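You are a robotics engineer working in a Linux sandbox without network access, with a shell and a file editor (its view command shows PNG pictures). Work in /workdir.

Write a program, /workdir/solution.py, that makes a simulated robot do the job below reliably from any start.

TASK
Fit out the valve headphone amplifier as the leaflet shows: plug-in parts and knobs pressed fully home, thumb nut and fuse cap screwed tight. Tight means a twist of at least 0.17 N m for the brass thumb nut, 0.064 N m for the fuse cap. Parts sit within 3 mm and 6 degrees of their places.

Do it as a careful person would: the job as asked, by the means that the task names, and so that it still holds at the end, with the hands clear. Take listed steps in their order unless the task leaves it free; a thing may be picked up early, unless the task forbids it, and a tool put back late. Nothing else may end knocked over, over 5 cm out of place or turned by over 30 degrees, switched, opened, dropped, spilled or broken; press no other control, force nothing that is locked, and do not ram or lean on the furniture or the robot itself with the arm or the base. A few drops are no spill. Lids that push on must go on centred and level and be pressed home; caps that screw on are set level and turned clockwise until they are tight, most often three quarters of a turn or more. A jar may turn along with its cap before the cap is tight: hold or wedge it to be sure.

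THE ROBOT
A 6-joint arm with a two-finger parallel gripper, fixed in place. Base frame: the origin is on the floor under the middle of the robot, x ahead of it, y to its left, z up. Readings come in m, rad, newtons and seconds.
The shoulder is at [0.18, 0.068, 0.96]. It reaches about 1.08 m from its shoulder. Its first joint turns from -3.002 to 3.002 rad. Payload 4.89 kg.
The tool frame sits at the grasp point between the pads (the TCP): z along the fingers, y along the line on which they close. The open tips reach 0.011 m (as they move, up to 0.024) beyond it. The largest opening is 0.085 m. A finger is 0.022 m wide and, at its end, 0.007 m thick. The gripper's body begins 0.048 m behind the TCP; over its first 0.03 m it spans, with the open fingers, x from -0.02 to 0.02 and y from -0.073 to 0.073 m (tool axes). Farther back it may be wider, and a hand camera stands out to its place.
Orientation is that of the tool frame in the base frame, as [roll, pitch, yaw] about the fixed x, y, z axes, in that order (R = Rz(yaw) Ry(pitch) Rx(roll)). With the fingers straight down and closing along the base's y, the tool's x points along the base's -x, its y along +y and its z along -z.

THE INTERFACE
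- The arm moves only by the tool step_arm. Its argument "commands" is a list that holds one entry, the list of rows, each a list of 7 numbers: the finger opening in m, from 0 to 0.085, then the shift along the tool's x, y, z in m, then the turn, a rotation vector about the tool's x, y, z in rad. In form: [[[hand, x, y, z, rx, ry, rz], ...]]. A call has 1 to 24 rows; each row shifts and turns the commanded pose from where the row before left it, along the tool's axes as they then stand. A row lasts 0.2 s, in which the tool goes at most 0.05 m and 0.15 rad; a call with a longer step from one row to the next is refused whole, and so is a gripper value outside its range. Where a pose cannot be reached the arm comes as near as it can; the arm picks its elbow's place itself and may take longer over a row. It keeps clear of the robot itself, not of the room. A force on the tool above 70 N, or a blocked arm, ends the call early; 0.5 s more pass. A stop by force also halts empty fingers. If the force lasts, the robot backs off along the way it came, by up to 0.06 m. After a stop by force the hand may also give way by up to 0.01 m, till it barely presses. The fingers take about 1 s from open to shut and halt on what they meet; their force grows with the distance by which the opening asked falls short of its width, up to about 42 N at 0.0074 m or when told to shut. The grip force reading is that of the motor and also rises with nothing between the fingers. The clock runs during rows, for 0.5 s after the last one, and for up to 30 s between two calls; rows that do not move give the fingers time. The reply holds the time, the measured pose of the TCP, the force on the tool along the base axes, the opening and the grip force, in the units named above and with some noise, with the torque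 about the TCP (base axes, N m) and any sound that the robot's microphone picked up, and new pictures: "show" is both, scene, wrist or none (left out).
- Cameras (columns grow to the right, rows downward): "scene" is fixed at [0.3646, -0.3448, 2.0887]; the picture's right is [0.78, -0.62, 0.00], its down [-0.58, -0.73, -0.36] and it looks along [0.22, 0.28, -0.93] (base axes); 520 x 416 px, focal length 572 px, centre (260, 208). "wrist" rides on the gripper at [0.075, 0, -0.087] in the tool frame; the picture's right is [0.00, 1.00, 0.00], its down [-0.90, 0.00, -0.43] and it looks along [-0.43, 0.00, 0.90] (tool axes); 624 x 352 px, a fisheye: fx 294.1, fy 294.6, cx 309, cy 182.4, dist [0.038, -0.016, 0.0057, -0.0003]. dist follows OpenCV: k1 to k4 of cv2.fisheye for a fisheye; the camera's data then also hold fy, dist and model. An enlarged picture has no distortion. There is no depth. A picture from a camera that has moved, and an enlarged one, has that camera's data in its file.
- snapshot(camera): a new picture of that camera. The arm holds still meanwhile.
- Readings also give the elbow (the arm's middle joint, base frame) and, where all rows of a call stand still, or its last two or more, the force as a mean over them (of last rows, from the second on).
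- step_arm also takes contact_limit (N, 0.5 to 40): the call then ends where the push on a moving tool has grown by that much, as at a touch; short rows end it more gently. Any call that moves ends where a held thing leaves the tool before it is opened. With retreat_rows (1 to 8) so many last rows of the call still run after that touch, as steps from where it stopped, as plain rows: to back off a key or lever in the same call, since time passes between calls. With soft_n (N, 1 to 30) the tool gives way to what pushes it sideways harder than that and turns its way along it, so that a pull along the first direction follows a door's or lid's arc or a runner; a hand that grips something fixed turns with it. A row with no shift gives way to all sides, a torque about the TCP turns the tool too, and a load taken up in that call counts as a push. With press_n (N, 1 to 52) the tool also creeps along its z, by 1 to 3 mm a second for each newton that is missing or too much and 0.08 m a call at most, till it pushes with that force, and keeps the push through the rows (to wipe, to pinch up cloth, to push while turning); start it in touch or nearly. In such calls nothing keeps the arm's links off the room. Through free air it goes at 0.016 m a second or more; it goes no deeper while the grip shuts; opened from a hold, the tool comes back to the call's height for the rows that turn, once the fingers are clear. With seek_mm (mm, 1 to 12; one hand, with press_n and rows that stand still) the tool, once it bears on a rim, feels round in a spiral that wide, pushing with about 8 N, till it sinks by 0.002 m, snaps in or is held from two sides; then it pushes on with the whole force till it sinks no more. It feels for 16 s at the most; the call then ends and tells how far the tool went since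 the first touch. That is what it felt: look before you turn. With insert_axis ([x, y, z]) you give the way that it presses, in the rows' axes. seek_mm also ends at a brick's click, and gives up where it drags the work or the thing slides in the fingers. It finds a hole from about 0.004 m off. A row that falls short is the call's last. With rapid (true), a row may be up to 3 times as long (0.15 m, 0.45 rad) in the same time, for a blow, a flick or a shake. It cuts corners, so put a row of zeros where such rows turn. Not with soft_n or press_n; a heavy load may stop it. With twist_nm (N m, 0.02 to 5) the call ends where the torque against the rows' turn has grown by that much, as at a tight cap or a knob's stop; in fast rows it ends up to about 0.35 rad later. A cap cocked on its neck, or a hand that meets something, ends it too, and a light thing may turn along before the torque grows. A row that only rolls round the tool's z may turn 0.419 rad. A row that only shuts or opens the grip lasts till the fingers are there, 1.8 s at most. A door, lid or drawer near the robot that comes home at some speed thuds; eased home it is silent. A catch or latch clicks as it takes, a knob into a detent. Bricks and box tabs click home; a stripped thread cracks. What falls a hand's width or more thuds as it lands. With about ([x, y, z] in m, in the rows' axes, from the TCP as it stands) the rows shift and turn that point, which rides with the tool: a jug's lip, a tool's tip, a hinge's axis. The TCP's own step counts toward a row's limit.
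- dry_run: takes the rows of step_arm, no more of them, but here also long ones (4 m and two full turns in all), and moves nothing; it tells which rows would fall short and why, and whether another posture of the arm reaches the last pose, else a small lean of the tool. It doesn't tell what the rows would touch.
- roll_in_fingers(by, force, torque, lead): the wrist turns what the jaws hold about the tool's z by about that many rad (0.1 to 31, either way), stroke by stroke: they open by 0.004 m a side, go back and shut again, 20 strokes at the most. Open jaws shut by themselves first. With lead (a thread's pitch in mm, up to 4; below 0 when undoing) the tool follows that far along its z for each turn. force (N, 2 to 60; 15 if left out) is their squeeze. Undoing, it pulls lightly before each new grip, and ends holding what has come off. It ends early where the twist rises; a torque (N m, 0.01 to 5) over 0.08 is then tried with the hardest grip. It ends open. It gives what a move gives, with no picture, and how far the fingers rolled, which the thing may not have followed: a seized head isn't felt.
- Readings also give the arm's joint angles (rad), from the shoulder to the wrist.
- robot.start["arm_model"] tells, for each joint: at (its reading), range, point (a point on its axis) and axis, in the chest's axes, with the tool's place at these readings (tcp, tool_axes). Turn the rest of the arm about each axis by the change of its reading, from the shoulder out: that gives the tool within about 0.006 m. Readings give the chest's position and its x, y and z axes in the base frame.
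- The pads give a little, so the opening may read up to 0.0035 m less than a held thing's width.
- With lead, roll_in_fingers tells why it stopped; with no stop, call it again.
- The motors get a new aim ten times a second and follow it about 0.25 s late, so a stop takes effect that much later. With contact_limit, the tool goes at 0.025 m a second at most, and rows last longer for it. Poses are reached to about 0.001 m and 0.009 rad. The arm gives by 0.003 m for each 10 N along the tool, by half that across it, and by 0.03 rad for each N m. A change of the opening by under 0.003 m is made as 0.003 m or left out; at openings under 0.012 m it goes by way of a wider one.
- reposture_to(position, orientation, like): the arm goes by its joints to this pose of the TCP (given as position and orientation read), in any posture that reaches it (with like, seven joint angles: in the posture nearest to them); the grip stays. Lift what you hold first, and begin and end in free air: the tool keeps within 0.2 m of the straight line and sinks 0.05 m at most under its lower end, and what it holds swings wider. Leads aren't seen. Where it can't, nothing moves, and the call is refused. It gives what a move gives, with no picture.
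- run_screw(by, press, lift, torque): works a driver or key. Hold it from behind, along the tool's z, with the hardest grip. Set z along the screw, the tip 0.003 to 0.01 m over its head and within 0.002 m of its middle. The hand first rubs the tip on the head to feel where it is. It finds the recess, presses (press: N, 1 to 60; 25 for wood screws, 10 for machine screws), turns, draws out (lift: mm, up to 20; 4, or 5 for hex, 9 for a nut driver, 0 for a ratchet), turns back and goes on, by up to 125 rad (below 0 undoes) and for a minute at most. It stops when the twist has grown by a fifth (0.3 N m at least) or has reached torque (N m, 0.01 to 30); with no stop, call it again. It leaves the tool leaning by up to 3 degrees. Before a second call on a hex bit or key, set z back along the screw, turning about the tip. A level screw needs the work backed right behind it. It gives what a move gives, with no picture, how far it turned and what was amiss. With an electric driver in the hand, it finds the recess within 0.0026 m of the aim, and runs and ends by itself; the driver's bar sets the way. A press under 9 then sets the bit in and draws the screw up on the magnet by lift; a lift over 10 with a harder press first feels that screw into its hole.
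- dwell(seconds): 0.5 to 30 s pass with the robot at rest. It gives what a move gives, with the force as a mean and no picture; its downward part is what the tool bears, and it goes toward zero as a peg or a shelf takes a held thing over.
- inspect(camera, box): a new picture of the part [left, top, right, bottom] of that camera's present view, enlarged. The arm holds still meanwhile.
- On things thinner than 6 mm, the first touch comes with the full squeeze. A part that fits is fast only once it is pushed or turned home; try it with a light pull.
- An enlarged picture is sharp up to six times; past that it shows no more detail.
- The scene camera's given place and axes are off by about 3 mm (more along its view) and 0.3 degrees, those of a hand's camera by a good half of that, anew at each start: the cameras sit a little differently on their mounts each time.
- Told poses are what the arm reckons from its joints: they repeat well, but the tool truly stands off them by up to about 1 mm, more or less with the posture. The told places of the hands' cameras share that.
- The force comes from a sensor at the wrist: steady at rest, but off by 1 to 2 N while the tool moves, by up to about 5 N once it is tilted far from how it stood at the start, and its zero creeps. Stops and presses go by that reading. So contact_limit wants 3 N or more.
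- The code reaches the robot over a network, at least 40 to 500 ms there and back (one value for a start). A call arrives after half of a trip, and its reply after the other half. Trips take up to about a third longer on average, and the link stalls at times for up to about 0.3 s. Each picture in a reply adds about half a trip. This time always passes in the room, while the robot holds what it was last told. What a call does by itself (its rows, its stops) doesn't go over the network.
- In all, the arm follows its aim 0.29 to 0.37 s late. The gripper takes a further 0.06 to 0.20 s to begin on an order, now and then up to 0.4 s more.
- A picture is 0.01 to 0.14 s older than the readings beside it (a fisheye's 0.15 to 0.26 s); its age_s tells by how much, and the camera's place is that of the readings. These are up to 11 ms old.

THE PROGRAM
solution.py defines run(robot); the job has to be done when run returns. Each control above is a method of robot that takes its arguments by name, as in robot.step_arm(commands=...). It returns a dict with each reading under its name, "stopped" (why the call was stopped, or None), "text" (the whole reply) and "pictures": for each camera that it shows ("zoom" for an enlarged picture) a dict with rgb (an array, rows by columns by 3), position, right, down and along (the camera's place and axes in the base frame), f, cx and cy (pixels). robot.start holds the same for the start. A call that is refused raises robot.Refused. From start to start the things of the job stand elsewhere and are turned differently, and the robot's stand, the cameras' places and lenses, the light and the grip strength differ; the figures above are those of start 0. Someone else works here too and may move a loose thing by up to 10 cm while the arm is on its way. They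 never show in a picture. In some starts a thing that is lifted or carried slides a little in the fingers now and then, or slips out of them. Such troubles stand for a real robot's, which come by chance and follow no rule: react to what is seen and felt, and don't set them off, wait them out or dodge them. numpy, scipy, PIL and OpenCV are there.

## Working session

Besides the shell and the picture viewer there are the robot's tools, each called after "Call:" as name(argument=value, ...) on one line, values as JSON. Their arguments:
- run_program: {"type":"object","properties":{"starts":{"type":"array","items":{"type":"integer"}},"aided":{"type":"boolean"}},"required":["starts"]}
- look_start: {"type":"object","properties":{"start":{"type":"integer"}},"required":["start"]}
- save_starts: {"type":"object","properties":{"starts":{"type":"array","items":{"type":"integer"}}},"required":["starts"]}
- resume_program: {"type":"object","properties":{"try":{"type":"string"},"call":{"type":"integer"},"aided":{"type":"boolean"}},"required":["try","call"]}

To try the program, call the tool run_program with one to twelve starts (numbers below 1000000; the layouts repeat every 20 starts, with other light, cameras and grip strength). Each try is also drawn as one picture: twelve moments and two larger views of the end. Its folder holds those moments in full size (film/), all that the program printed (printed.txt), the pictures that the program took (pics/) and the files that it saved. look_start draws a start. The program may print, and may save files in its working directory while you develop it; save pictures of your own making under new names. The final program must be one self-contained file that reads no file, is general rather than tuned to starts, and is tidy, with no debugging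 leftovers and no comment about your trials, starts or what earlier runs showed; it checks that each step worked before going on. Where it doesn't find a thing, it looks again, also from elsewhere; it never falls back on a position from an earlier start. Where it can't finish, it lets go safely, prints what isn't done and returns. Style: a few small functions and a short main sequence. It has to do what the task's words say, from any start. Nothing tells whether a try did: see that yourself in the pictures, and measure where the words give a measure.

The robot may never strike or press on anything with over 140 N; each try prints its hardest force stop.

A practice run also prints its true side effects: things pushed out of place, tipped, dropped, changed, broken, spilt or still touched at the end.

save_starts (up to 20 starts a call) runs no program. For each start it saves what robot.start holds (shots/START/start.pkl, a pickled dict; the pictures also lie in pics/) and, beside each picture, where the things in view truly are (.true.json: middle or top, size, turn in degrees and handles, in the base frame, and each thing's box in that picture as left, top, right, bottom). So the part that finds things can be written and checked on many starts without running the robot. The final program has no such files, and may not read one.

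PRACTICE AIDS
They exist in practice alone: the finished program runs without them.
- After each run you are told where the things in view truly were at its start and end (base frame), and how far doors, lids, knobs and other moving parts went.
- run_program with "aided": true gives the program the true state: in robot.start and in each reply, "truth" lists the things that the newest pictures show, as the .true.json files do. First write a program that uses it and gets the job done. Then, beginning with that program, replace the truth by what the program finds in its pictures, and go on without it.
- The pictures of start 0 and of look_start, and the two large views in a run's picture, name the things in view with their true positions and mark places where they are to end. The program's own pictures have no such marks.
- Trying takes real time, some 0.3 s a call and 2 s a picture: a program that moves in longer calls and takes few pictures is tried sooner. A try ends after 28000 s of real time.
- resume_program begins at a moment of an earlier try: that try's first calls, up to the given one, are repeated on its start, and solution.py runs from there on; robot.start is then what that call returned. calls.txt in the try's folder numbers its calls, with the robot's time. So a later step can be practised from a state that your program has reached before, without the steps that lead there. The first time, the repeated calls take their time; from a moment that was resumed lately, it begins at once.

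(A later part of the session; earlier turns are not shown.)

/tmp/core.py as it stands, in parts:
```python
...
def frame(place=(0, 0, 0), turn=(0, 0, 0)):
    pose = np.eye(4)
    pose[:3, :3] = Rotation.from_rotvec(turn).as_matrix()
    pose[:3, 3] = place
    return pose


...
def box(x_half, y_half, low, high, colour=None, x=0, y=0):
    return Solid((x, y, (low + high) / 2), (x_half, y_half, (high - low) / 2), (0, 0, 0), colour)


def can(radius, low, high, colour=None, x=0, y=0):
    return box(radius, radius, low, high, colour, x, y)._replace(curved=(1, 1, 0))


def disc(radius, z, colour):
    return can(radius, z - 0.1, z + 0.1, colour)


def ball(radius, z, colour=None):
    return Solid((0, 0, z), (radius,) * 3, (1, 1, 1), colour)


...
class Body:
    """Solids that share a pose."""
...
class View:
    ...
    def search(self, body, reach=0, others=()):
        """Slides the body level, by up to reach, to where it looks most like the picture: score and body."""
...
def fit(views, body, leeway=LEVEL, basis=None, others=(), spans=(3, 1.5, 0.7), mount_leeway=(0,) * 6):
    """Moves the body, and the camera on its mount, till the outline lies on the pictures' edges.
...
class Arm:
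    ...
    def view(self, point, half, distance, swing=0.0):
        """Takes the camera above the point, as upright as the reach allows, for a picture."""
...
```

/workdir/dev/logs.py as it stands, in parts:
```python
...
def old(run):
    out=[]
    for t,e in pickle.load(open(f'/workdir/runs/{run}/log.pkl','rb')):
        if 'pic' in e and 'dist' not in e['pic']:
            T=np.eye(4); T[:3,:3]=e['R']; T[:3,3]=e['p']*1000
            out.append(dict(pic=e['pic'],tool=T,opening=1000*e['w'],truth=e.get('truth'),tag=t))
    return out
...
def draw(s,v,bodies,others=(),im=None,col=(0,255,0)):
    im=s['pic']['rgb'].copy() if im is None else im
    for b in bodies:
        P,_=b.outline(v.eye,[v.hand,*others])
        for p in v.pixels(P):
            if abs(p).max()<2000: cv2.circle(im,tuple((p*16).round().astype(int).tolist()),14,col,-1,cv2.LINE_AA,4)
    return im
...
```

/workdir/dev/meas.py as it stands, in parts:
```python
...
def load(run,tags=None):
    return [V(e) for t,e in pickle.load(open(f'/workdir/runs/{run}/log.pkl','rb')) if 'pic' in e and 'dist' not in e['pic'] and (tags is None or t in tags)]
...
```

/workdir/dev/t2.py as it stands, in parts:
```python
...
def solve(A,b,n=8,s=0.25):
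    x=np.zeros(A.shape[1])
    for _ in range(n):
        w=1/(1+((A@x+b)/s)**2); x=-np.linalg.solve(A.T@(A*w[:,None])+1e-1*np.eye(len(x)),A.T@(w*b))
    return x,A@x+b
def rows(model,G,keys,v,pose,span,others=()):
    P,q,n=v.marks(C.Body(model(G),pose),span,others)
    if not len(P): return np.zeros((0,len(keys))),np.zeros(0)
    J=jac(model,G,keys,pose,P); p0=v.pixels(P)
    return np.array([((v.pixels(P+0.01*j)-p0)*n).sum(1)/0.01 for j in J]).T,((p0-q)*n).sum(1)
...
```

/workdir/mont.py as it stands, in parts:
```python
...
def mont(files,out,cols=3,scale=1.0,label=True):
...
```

View /tmp/a.png

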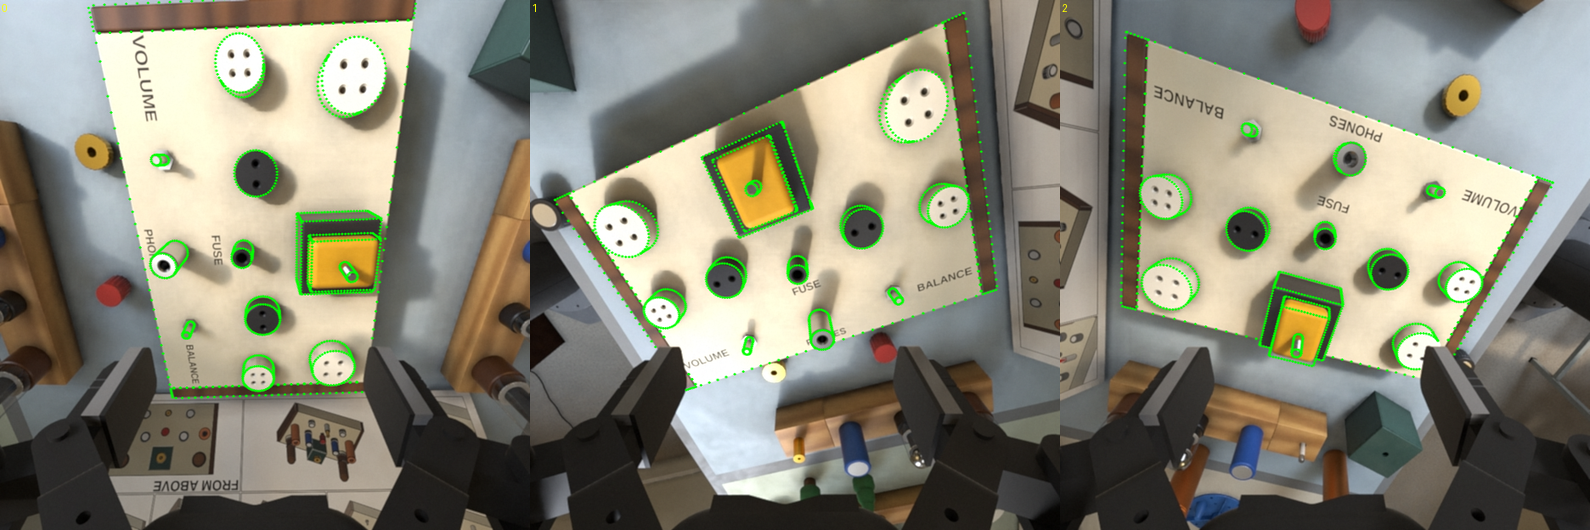

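```bash
cd /workdir/dev; cat > t4.py <<'E'
from t2 import *
from core import ball,pins,square
cal=pickle.load(open('/tmp/cal.pkl','rb')); m=cal['005'][0]; O=old('005_start4')
def M(f): return lambda g:f(type('g',(),g))
rack=lambda y:C.Body([box(400,20,0,34)],C.frame([720,y,740]))
T={'lv':((820,240,774),dict(r=16.5,h=24,br=15,bz=79.5,wr=12,wz=32,ar=6.5),M(lambda g:[can(g.r,0,g.h,'brown'),ball(g.br,g.bz,'steel'),disc(g.wr,g.wz,'white'),can(g.ar,g.wz,70,'black')])),
'sv':((760,240,774),dict(r=11.5,h=14,br=10,bz=45.5,wr=8.3,wz=22,ar=4.4),M(lambda g:[can(g.r,0,g.h,'black'),ball(g.br,g.bz,'steel'),disc(g.wr,g.wz,'white'),can(g.ar,g.wz,40,'black')])),
'cap':((702,240,774),dict(r=12.5,h=46,d=9.5,dz=46),M(lambda g:[can(g.r,0,g.h,'blue'),disc(g.d,g.dz,'white')])),
'fuse':((645,240,762),dict(r=3.15,h=32),M(lambda g:[can(g.r,0,g.h,'steel')])),
'jack':((645,-190,774),dict(r=6,h=22,d=1.7),M(lambda g:[can(g.r,0,g.h,'brass'),disc(g.d,g.h,'black')])),
'cover':((607,70,740),dict(r=28,r2=28,h=53,d=3.5),M(lambda g:[box(g.r,g.r2,0,g.h,'green'),disc(g.d,g.h,'black')])),
'screen':((619,-129,740),dict(r=15.5,h=76,d=7),M(lambda g:[can(g.r,0,g.h,'copper'),disc(g.d,g.h,'black')])),
'knob':((584,-69,740),dict(r=13,h=18,d=9),M(lambda g:[can(g.r,0,g.h,'black'),disc(g.d,g.h,'white')])),
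'nut':((553,-127,740),dict(r=12.5,h=14,d=3.5),M(lambda g:[can(g.r,0,g.h,'brass'),disc(g.d,g.h,'black')])),
'fcap':((801,-285,740),dict(r=11,h=24),M(lambda g:[can(g.r,0,g.h,'red')]))}
ims=[]
for tag,(p,G,model) in T.items():
    S=[s for s in O if s['tag']==tag]; vs=[view(s,m) for s in S]; pose=C.frame(p,np.radians(-110)*C.UP); keys=list(G); oth=[rack(p[1])] if p[2]>750 else []
    for span in(2.5,2,1.5,1,0.7,0.5):
        pose=C.fit(vs,C.Body(model(G),pose),others=oth,spans=(span,)).pose
        R=[rows(model,G,keys,v,pose,span,oth) for v in vs]; x,r=solve(np.vstack([a for a,b in R]),np.concatenate([b for a,b in R]),s=span/3)
        for k,dx in zip(keys,x): G[k]+=dx
    b=C.Body(model(G),pose)
    print(tag,pose[:3,3]-p,'%.2f'%np.median(abs(r)),{k:round(float(G[k]),1) for k in keys},np.array([v.search(b,0,oth)[0] for v in vs]),[(C.fit([v],b,others=oth).place-b.place)[:2] for v in vs])
    ims.append(draw(S[1],vs[1],[b],oth))
mont(ims,'/tmp/a.png',5,0.5)
E
python3 t4.py
```

```text
lv [ 0.23 -0.2   0.  ] 0.13 {'r': 16.3, 'h': 25.1, 'br': 15.5, 'bz': 80.8, 'wr': 13.0, 'wz': 34.7, 'ar': 8.2} [0.9  0.84 0.83] [array([ 0.12, -0.2 ]), array([-0.13, -0.03]), array([ 0.16, -0.09])]
sv [ 0.63 -0.09  0.  ] 0.14 {'r': 11.4, 'h': 14.7, 'br': 10.4, 'bz': 46.8, 'wr': 9.2, 'wz': 24.2, 'ar': 5.7} [0.61 0.9  0.89] [array([-0.14, -0.2 ]), array([-0.09, -0.01]), array([ 0.18, -0.05])]
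cap [0.26 0.02 0.  ] 0.11 {'r': 12.4, 'h': 45.4, 'd': 9.5, 'dz': 46.8} [0.95 0.91 0.92] [array([ 0.15, -0.06]), array([-0.03,  0.12]), array([-0.06, -0.04])]
fuse [0.37 0.04 0.  ] 0.17 {'r': 2.9, 'h': 32.2} [0.76 0.86 0.89] [array([-0.56,  0.33]), array([ 0.08, -0.15]), array([ 0.01, -0.26])]
jack [ 0.28 -0.19  0.  ] 0.11 {'r': 5.9, 'h': 22.4, 'd': 1.7} [0.7  0.86 0.87] [array([0.22, 0.1 ]), array([-0.05,  0.  ]), array([ 0.  , -0.14])]
cover [ 0.29 -0.41  0.  ] 0.13 {'r': 28.0, 'r2': 28.0, 'h': 52.5, 'd': 3.5} [0.9  0.9  0.84] [array([-0.11, -0.06]), array([-0.12, -0.04]), array([ 0.2 , -0.02])]
screen [0.41 0.38 0.  ] 0.12 {'r': 15.4, 'h': 75.8, 'd': 7.0} [0.89 0.93 0.91] [array([-0.04,  0.07]), array([-0.  , -0.01]), array([ 0.04, -0.05])]
knob [0.87 0.07 0.  ] 0.17 {'r': 12.8, 'h': 18.4, 'd': 9.0} [0.92 0.84 0.84] [array([-0.11,  0.  ]), array([-0.05, -0.07]), array([ 0.38, -0.21])]
nut [ 0.28 -0.16  0.  ] 0.18 {'r': 12.2, 'h': 14.2, 'd': 3.5} [0.83 0.67 0.71] [array([-0.24,  0.08]), array([ 0.01, -0.1 ]), array([0.23, 0.05])]
fcap [0.48 0.5  0.  ] 0.08 {'r': 11.0, 'h': 23.7} [0.9  0.89 0.89] [array([-0.14, -0.04]), array([0.11, 0.05]), array([0.03, 0.01])]
```

View /tmp/a.png

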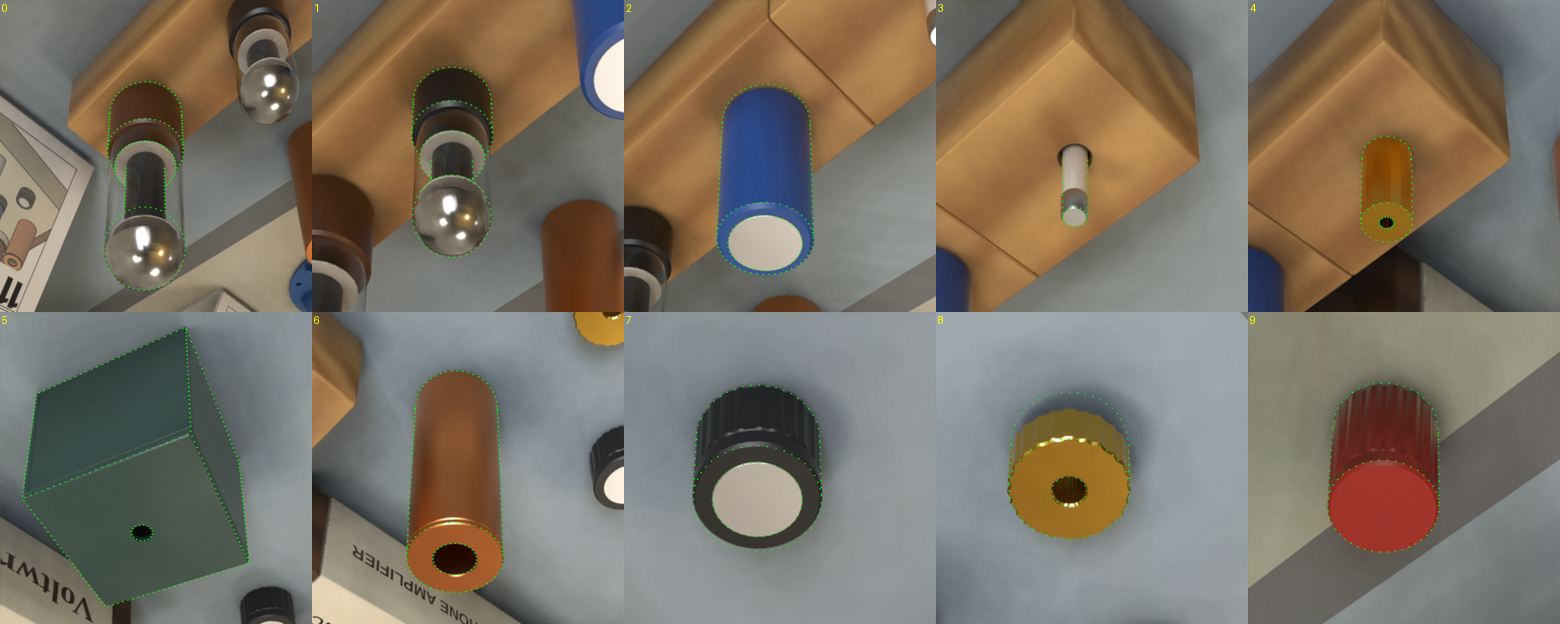

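```bash
cd /workdir; ls; ls src dev runs | head -100; cat src/a_geometry.py
```

```text
dev
mont.py
pics
runs
shots
solution.py
src
start0
dev:
ba.py
base.py
bench.py
build.sh
e1.py
e2.py
e3.py
e4.py
e5.py
e6.py
e7.py
logger.py
logs.py
meas.py
side.py
t1.py
t2.py
t3.py
t4.py

runs:
002_start1
003_start4
004_start4
005_start4
006_start4
007_start4
008_start4
009_start4
010_start20
010_start21
010_start22
010_start23
010_start25
010_start26
010_start27
010_start28
010_start30
010_start31
010_start33
010_start35

src:
a_geometry.py
b_vision.py
c_arm.py
d_things.py
"""Fits out the valve headphone amplifier. Lengths are in mm, angles in rad.

Every thing is described once, as a few boxes, cans and balls. That description serves to find
it in the hand camera's pictures, to measure its pose and to keep the hand clear of it.
"""
from collections import namedtuple
from functools import cached_property
from itertools import product

import cv2
import numpy as np
from numpy.linalg import inv, norm
from scipy.optimize import least_squares
from scipy.spatial.transform import Rotation

UP = np.array([0.0, 0.0, 1.0])
TABLE = 740.0


class Trouble(Exception):
    """A step did not work."""


# ---------------------------------------------------------------- geometry

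def frame(place=(0, 0, 0), turn=(0, 0, 0)):
    pose = np.eye(4)
    pose[:3, :3] = Rotation.from_rotvec(turn).as_matrix()
    pose[:3, 3] = place
    return pose


def put(pose, points):
    return np.asarray(points) @ pose[:3, :3].T + pose[:3, 3]


def turn_of(pose):
    return Rotation.from_matrix(pose[:3, :3]).as_rotvec()


def unit(v):
    return v / (norm(v, axis=-1, keepdims=True) + 1e-12)


def heading(v):
    return np.arctan2(v[1], v[0])


def pointing_down(yaw, tilt=0.0):
    """Tool orientation that faces along yaw; a positive tilt swings the fingers forward."""
    return frame(turn=yaw * UP) @ frame(turn=(0, np.pi - tilt, 0))


Solid = namedtuple("Solid", "centre half curved colour")


def box(x_half, y_half, low, high, colour=None, x=0, y=0):
    return Solid((x, y, (low + high) / 2), (x_half, y_half, (high - low) / 2), (0, 0, 0), colour)


def can(radius, low, high, colour=None, x=0, y=0):
    return box(radius, radius, low, high, colour, x, y)._replace(curved=(1, 1, 0))


def disc(radius, z, colour):
    return can(radius, z - 0.1, z + 0.1, colour)


def ball(radius, z, colour=None):
    return Solid((0, 0, z), (radius,) * 3, (1, 1, 1), colour)


def strokes(solid, eye):
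    """A solid's edges and outlines, as seen from eye, as polylines about its centre."""
    (hx, hy, hz), eye = solid.half, eye - solid.centre
    angles = np.linspace(0, 2 * np.pi, int(np.clip(4 * hx, 16, 48)) + 1)
    circle = np.c_[np.cos(angles), np.sin(angles), 0 * angles]
    if solid.curved[2]:
        across = unit(np.cross(eye, (0.6, 0.8, 0)))
        plane = np.array([across, np.cross(unit(eye), across), UP])
        near = hx / norm(eye)
        return [hx * (near * unit(eye) + np.sqrt(1 - min(near, 1) ** 2) * circle @ plane)]

    def line(a, b):
        return np.linspace(a, b, int(np.clip(norm(a - b) / 2, 2, 30)) + 1)

    if solid.curved[0]:
        rims = [hx * circle]
        grazing = heading(eye) + np.arccos(hx / max(hx, norm(eye[:2]))) * np.array([-1, 1])
        posts = hx * np.c_[np.cos(grazing), np.sin(grazing), [0, 0]]
    else:
        posts = np.array([[hx, hy, 0], [-hx, hy, 0], [-hx, -hy, 0], [hx, -hy, 0]])
        rims = [line(posts[k - 1], posts[k]) for k in range(4)]
    if hz < 0.5:
        return rims
    return ([rim + z * UP for rim in rims for z in (hz, -hz)]
            + [line(post - hz * UP, post + hz * UP) for post in posts])


class Body:
    """Solids that share a pose."""

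    def __init__(self, solids, pose, kind=None):
        self.solids, self.pose, self.kind = solids, pose, kind
        self.centre, self.half, self.curved = (np.array([s[k] for s in solids], float) for k in range(3))

    def at(self, pose):
        return Body(self.solids, pose, self.kind)

    @property
    def place(self):
        return self.pose[:3, 3]

    def distance(self, points):
        """How far each point is from the body, 0 inside it."""
        offset = np.abs(put(inv(self.pose), points)[:, None] - self.centre)
        flat = np.maximum(offset - self.half, 0) * (1 - self.curved)
        radial = np.maximum(norm(offset * self.curved, axis=2) - self.half[:, 0], 0)
        return np.hypot(norm(flat, axis=2), radial).min(axis=1)

    def hits(self, eye, points, shrink=0.0):
        """For each ray from eye to a point, and each solid: the share of the way at which it enters."""
        half = np.maximum(self.half - shrink, 1e-3)
        start = (put(inv(self.pose), eye) - self.centre) / half
        way = ((points - eye) @ self.pose[:3, :3])[:, None] / half + 1e-12
        near, far = (-np.sign(way) - start) / way, (np.sign(way) - start) / way
        a = (way * way * self.curved).sum(2) + 1e-12
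        b = (way * start * self.curved).sum(2)
        root = b * b - a * ((start * start * self.curved).sum(1) - 1)
        enter = np.maximum(near.max(2), (-b - np.sqrt(np.abs(root))) / a)
        leave = np.minimum(far.min(2), (-b + np.sqrt(np.abs(root))) / a)
        return np.where((root > 0) & (enter < leave) & (enter > 0), enter, np.inf)

    @property
    def opaque(self):
        return Body([s for s in self.solids if s.colour], self.pose)

    def outline(self, eye, others):
        """Points on the edges that can be seen from eye, and the edges' directions there."""
        own, own_eye = self.opaque, put(inv(self.pose), eye)
        lines = [line + s.centre for s in own.solids for line in strokes(s, own_eye)]
        points = put(self.pose, np.vstack([(line[1:] + line[:-1]) / 2 for line in lines]))
        ways = unit(np.vstack([np.diff(line, axis=0) for line in lines])) @ self.pose[:3, :3].T
        seen = in_sight(eye, points, [own, *others])
        return points[seen], ways[seen]

    def patches(self, eye, others):
        """For each colour, points of the surface that show it to eye."""
        own = self.opaque
        pattern = 0.8 * unit(np.array(list(product((-1, -0.4, 0.4, 1), repeat=3)))[::3])
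        aims = put(self.pose, (own.centre[:, None] + own.half[:, None] * pattern).reshape(-1, 3))
        shares = own.hits(eye, aims)
        points = eye + np.minimum(shares.min(1), 1)[:, None] * (aims - eye)
        colours = np.array([s.colour for s in own.solids])[shares.argmin(1)]
        seen = in_sight(eye, points, others)
        return {colour: thinned(points[seen & (colours == colour)], 24) for colour in set(colours[seen])}

    def cloud(self, spacing):
        """Points that fill the body."""
        points = []
        for centre, half, curved in zip(self.centre, self.half, self.curved):
            grid = np.array(list(product(*(np.linspace(-1, 1, int(2 * h / spacing) + 2) for h in half))))
            grid /= 1 + curved * (np.maximum(norm(grid * curved, axis=1, keepdims=True), 1) - 1)
            points.append(centre + half * grid)
        return put(self.pose, np.vstack(points))


def in_sight(eye, points, bodies):
    seen = np.ones(len(points), bool)
    for body in bodies:
        seen &= body.hits(eye, points, shrink=0.15).min(1) > 1
    return seen


def thinned(items, most):
    return items[::len(items) // most + 1]
```

```bash
cd /workdir; cat src/b_vision.py; cat src/c_arm.py
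```

```text
# ---------------------------------------------------------------- pictures

# hue in degrees and its tolerance; ranges of saturation and of brightness against the picture's median
COLOURS = {
    "black": (0, 999, 0.0, 1.0, 0.0, 0.7),
    "white": (0, 999, 0.0, 0.3, 0.8, 9.0),
    "steel": (0, 999, 0.0, 0.45, 0.2, 9.0),
    "cream": (42, 40, 0.05, 0.4, 0.9, 9.0),
    "green": (150, 60, 0.08, 0.55, 0.15, 0.9),
    "blue": (220, 15, 0.45, 1.0, 0.2, 9.0),
    "red": (2, 10, 0.5, 1.0, 0.2, 9.0),
    "copper": (22, 9, 0.55, 1.0, 0.2, 9.0),
    "brown": (20, 15, 0.3, 1.0, 0.1, 1.2),
    "wood": (32, 9, 0.4, 0.8, 0.3, 9.0),
    "brass": (44, 10, 0.5, 1.0, 0.2, 9.0),
}
LEVEL = (20, 20, 0, 0, 0, 0.3)


class View:
    """An enlarged picture of the hand camera."""

    def __init__(self, picture, tool, mount, opening):
        self.tool, self.mount, self.hand = tool, mount, gripper(opening, tool)
        self.f, self.middle = picture["f"], np.array([picture["cx"], picture["cy"]]) - 0.5
        self.rgb = cv2.GaussianBlur(picture["rgb"].astype(np.float32), (0, 0), 1.0)
        self.size = np.array(self.rgb.shape[1::-1])

    @property
    def eye(self):
        return (self.tool @ self.mount)[:3, 3]

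    def pixels(self, points):
        seen = put(inv(self.tool @ self.mount), points)
        return self.middle + self.f * seen[..., :2] / np.maximum(seen[..., 2:], 1)

    def normals(self, points, ways):
        return unit(self.pixels(points + 0.1 * ways) - self.pixels(points)) @ [[0, -1], [1, 0]]

    def shows(self, points, border=0):
        return (np.abs(self.pixels(points) - self.size / 2) < self.size / 2 - border).all(-1)

    @cached_property
    def edges(self):
        """For eight directions, how clearly an edge across that direction passes by each pixel."""
        tone = np.log(self.rgb + 25)
        dx, dy = (cv2.Sobel(tone, -1, *order, scale=1 / 8) for order in ((1, 0), (0, 1)))
        xx, xy, yy = (dx * dx).sum(2), (dx * dy).sum(2), (dy * dy).sum(2)
        normal, clear = np.arctan2(2 * xy, xx - yy) / 2, (xx + yy) / (xx + yy + 0.025 ** 2)
        return np.array([cv2.dilate(clear * np.cos(normal - k * np.pi / 8) ** 8, np.ones((3, 3))) for k in range(8)])

    @cached_property
    def colours(self):
        """For each colour, how well each pixel agrees with it."""
        hue, saturation, value = cv2.split(cv2.cvtColor(self.rgb, cv2.COLOR_RGB2HSV))
        value = np.log((value + 1) / np.median(value))
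        maps = {}
        for name, (centre, slack, pale, rich, dark, bright) in COLOURS.items():
            off = [np.maximum(np.abs((hue - centre + 180) % 360 - 180) / slack - 1, 0) * 2,
                   (saturation - np.clip(saturation, pale, rich)) / 0.1,
                   (value - np.clip(value, np.log(dark + 0.01), np.log(bright))) / 0.25]
            maps[name] = np.exp(-np.square(off).sum(0))
        return maps

    def sample(self, maps, layers, points):
        """The mean of the maps at the points' pixels; what lies outside the picture counts little."""
        pixels = self.pixels(points).round().astype(int)
        inside = np.clip(pixels, 0, self.size - 1)
        return np.where((inside == pixels).all(-1), maps[layers, inside[..., 1], inside[..., 0]], 0.2).mean(-1)

    def search(self, body, reach=0, others=()):
        """Slides the body level, by up to reach, to where it looks most like the picture: score and body."""
        others = [self.hand, *others]
        points, ways = (thinned(v, 250) for v in body.outline(self.eye, others))
        patches = body.patches(self.eye, others)
        if len(points) < 12 or not patches:
            return 0.0, body
        step = 3 * norm(body.place - self.eye) / self.f
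        ticks = step * np.arange(-int(reach / step), int(reach / step) + 1)
        shifts = np.stack(np.meshgrid(ticks, ticks, [0]), -1).reshape(-1, 1, 3)
        colour = np.prod([self.sample(self.colours[name][None], 0, spots + shifts) ** (1 / len(patches))
                          for name, spots in patches.items()], axis=0)
        likely = np.argsort(-colour)[:600]
        layers = np.round(heading(self.normals(points, ways).T) * 8 / np.pi).astype(int) % 8
        scores = colour[likely] * self.sample(self.edges, layers, points + shifts[likely])
        return scores.max(), body.at(frame(shifts[likely[scores.argmax()], 0]) @ body.pose)

    def marks(self, body, span, others):
        """Outline points with the edge found within span of each: point, pixel and pixel normal per mm."""
        scale = self.f / norm(body.place - self.eye)
        steps = np.arange(-int(2 * span * scale) - 6, int(2 * span * scale) + 7) / 2
        points, ways = body.outline(self.eye, [self.hand, *others])
        inside = self.shows(points, steps[-1] + 1)
        points, normals = points[inside], self.normals(points[inside], ways[inside])
        if not len(points):
            return points, normals, normals
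        grid = (self.pixels(points)[:, None] + steps[:, None] * normals[:, None]).astype(np.float32)
        profile = cv2.remap(self.rgb, grid[..., 0], grid[..., 1], cv2.INTER_LINEAR)
        slope, steps = norm(profile[:, 2:] - profile[:, :-2], axis=2), steps[1:-1]
        peak = (slope * np.exp(-(steps / steps[-1]) ** 2))[:, 1:-1].argmax(1) + 1
        for _ in range(3):
            before, top, after = (slope[np.arange(len(peak)), peak + k] for k in (-1, 0, 1))
            peak = np.clip(peak + (after > top) - (before > top), 1, len(steps) - 2)
        found = (top >= np.maximum(before, after)) & (top > 3)
        offset = steps[peak] + (before - after) / np.minimum(before - 2 * top + after, -1e-6) / 4
        return points[found], (self.pixels(points) + offset[:, None] * normals)[found], normals[found] / scale


def fit(views, body, leeway=LEVEL, basis=None, others=(), spans=(3, 1.5, 0.7), mount_leeway=(0,) * 6):
    """Moves the body, and the camera on its mount, till the outline lies on the pictures' edges.

    A leeway tells how far each of the three shifts and turns is expected to go, along the axes of basis.
    """
    basis = frame(body.place) if basis is None else basis
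    spread, mount = np.r_[leeway, mount_leeway].astype(float), views[0].mount
    free = np.flatnonzero(spread)

    def moved(x):
        change = np.zeros(12)
        change[free] = x * spread[free]
        for view in views:
            view.mount = mount @ frame(change[6:9], change[9:])
        return basis @ frame(change[:3], change[3:6]) @ inv(basis) @ body.pose

    def misfit(x, pose, marks):
        step = moved(x) @ inv(pose)
        gaps = [((view.pixels(put(step, points)) - pixels) * normals).sum(1)
                for view, (points, pixels, normals) in zip(views, marks)]
        return np.concatenate([*gaps, 0.1 * x])

    x = np.zeros(len(free))
    for span in spans:
        pose = moved(x)
        marks = [view.marks(body.at(pose), span, others) for view in views]
        x = least_squares(misfit, x, args=(pose, marks), loss="cauchy", f_scale=span / 3, max_nfev=15).x
    return body.at(moved(x))


# ---------------------------------------------------------------- the arm

SHOULDER = np.array([60.0, 0.0, 960.0])
CAMERA = frame((75, 0, -87), (0, -0.4449, 0)) @ frame(turn=np.pi / 2 * UP)
WIDE_OPEN = 85.0
LAST_JOINT = 2.95


def finger_reach(opening):
    """How far the finger tips stand beyond the tool's origin."""
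    return np.interp(opening, [12, 30, 42, 56, 70, 85], [24.3, 23.6, 22.5, 20.2, 16.5, 11])


def gripper(opening, pose=np.eye(4)):
    tip, gap = finger_reach(opening), opening / 2
    solids = [box(20, 26, -100, -48), box(20, 42, -100, -75), can(38, -150, -100),
              box(12, 17, -130, -83, x=-42), box(16, 16, -115, -89, x=80), box(20, 12, -115, -100, x=50)]
    for side in (-1, 1):
        solids += [box(11, 3.5, tip - 37.5, tip, y=side * (gap + 3.5)),
                   box(7, 3.5, tip - 45, tip - 6.5, y=side * (gap + 10)),
                   box(14, 16, tip - 60, tip - 38, y=side * (gap + 16)),
                   box(19, 18 + gap / 8, -92, tip - 60, y=side * (44 + gap / 8))]
    return Body(solids, pose)


def wrist_axes(place, axis):
    """The middle of the wrist and the axes of its first two joints, for a tool along axis."""
    middle = place - 242 * axis
    out = middle - SHOULDER
    pan = heading(out) - np.arcsin(134 / max(134, norm(out[:2])))
    side = np.array([-np.sin(pan), np.cos(pan), 0])
    return middle, side, unit(np.cross(axis, side))


def posture(tool):
    """The reach that is left over, the last joint's angle and the wrist joints' places."""
    x, axis = tool[:3, 0], tool[:3, 2]
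    middle, side, link = wrist_axes(tool[:3, 3], axis)
    second = middle - 100 * link
    roll = np.arctan2(np.cross(x, link) @ axis, -x @ link)
    return 817 - norm(second - 134 * side - SHOULDER), roll, np.array([middle, second, second - 127 * side])


def path(start, end, step):
    """Tool poses along a straight line, turning so that the last joint stays within its range."""
    rolls = posture(start)[1], posture(end)[1]

    def between(share):
        mixed = start + share * (end - start)
        place, axis = mixed[:3, 3], unit(mixed[:3, 2])
        x = -put(frame(turn=axis * np.interp(share, (0, 1), rolls)), wrist_axes(place, axis)[2])
        return np.vstack([np.c_[x, np.cross(axis, x), axis, place], (0, 0, 0, 1)])

    count = int(norm(end[:3, 3] - start[:3, 3]) / step) + 1
    while True:
        poses = [between(k / count) for k in range(count + 1)]
        if all(norm(turn_of(inv(a) @ b)) < 0.14 for a, b in zip(poses, poses[1:])):
            return poses
        count += 1 + count // 5


class Arm:
    def __init__(self, robot):
        self.robot, self.hand, self.mount = robot, WIDE_OPEN, CAMERA
        self.aim = None
        self.read(robot.start)

    def read(self, reply):
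        """Takes in a reply. The commanded pose lies within a motor step of the measured one."""
        self.reply, self.opening = reply, 1000 * reply["grip_width"]
        turn = Rotation.from_euler("xyz", reply["orientation"]).as_rotvec()
        self.tool = frame(1000 * np.array(reply["position"]), turn)
        lead = np.eye(4) if self.aim is None else inv(self.tool) @ self.aim
        self.aim = self.tool @ frame(np.clip(lead[:3, 3], -0.6, 0.6), np.clip(turn_of(lead), -0.005, 0.005))

    @property
    def place(self):
        return self.tool[:3, 3]

    def send(self, poses, **options):
        """Runs through the poses, the first being the present one. False if it was stopped."""
        steps = [inv(a) @ b for a, b in zip(poses, poses[1:])]
        rows = [[self.hand / 1000, *(s[:3, 3] / 1000).tolist(), *turn_of(s).tolist()] for s in steps]
        for k in range(0, len(rows), 24):
            self.aim = poses[min(k + 24, len(rows))]
            self.read(self.robot.step_arm(commands=[rows[k:k + 24]], **options))
            if self.reply["stopped"]:
                return False
        return True

    def hold(self, rows, **options):
        return self.send([self.aim] * (rows + 1), **options)

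    def grip(self, opening):
        self.hand = min(opening, WIDE_OPEN)
        self.hold(3)

    def move(self, *goals, step=45, **options):
        poses = [self.aim]
        for goal in goals:
            poses += path(poses[-1], goal, step)[1:] + [goal]
        return self.send(poses, **options)

    def picture(self, point, half):
        """An enlarged picture of what lies within half of the point."""
        seen = put(inv(self.tool @ self.mount), point)
        middle = (309, 182) + 296 * np.arctan2(norm(seen[:2]), seen[2]) * unit(seen[:2])
        size = max(296 * np.arctan2(half, norm(seen)), 45)
        middle = np.clip(middle, (20, 20), (604, 332))
        corners = np.clip(np.r_[middle - size, middle + size], 0, (624, 352) * 2)
        reply = self.robot.inspect(camera="wrist", box=corners.round().astype(int).tolist())
        return View(reply["pictures"]["zoom"], self.tool, self.mount, self.opening)

    def view(self, point, half, distance, swing=0.0):
        """Takes the camera above the point, as upright as the reach allows, for a picture."""
        for tilt in np.arange(0, 0.8, 0.1):
            tool = pointing_down(heading(point) + swing, tilt * np.cos(swing))
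            tool[:3, 3] = point - put(tool @ CAMERA, (0, -0.17 * distance, distance))
            if posture(tool)[0] > 15:
                break
        self.hand = WIDE_OPEN
        self.move(tool)
        return self.picture(point, half)
```

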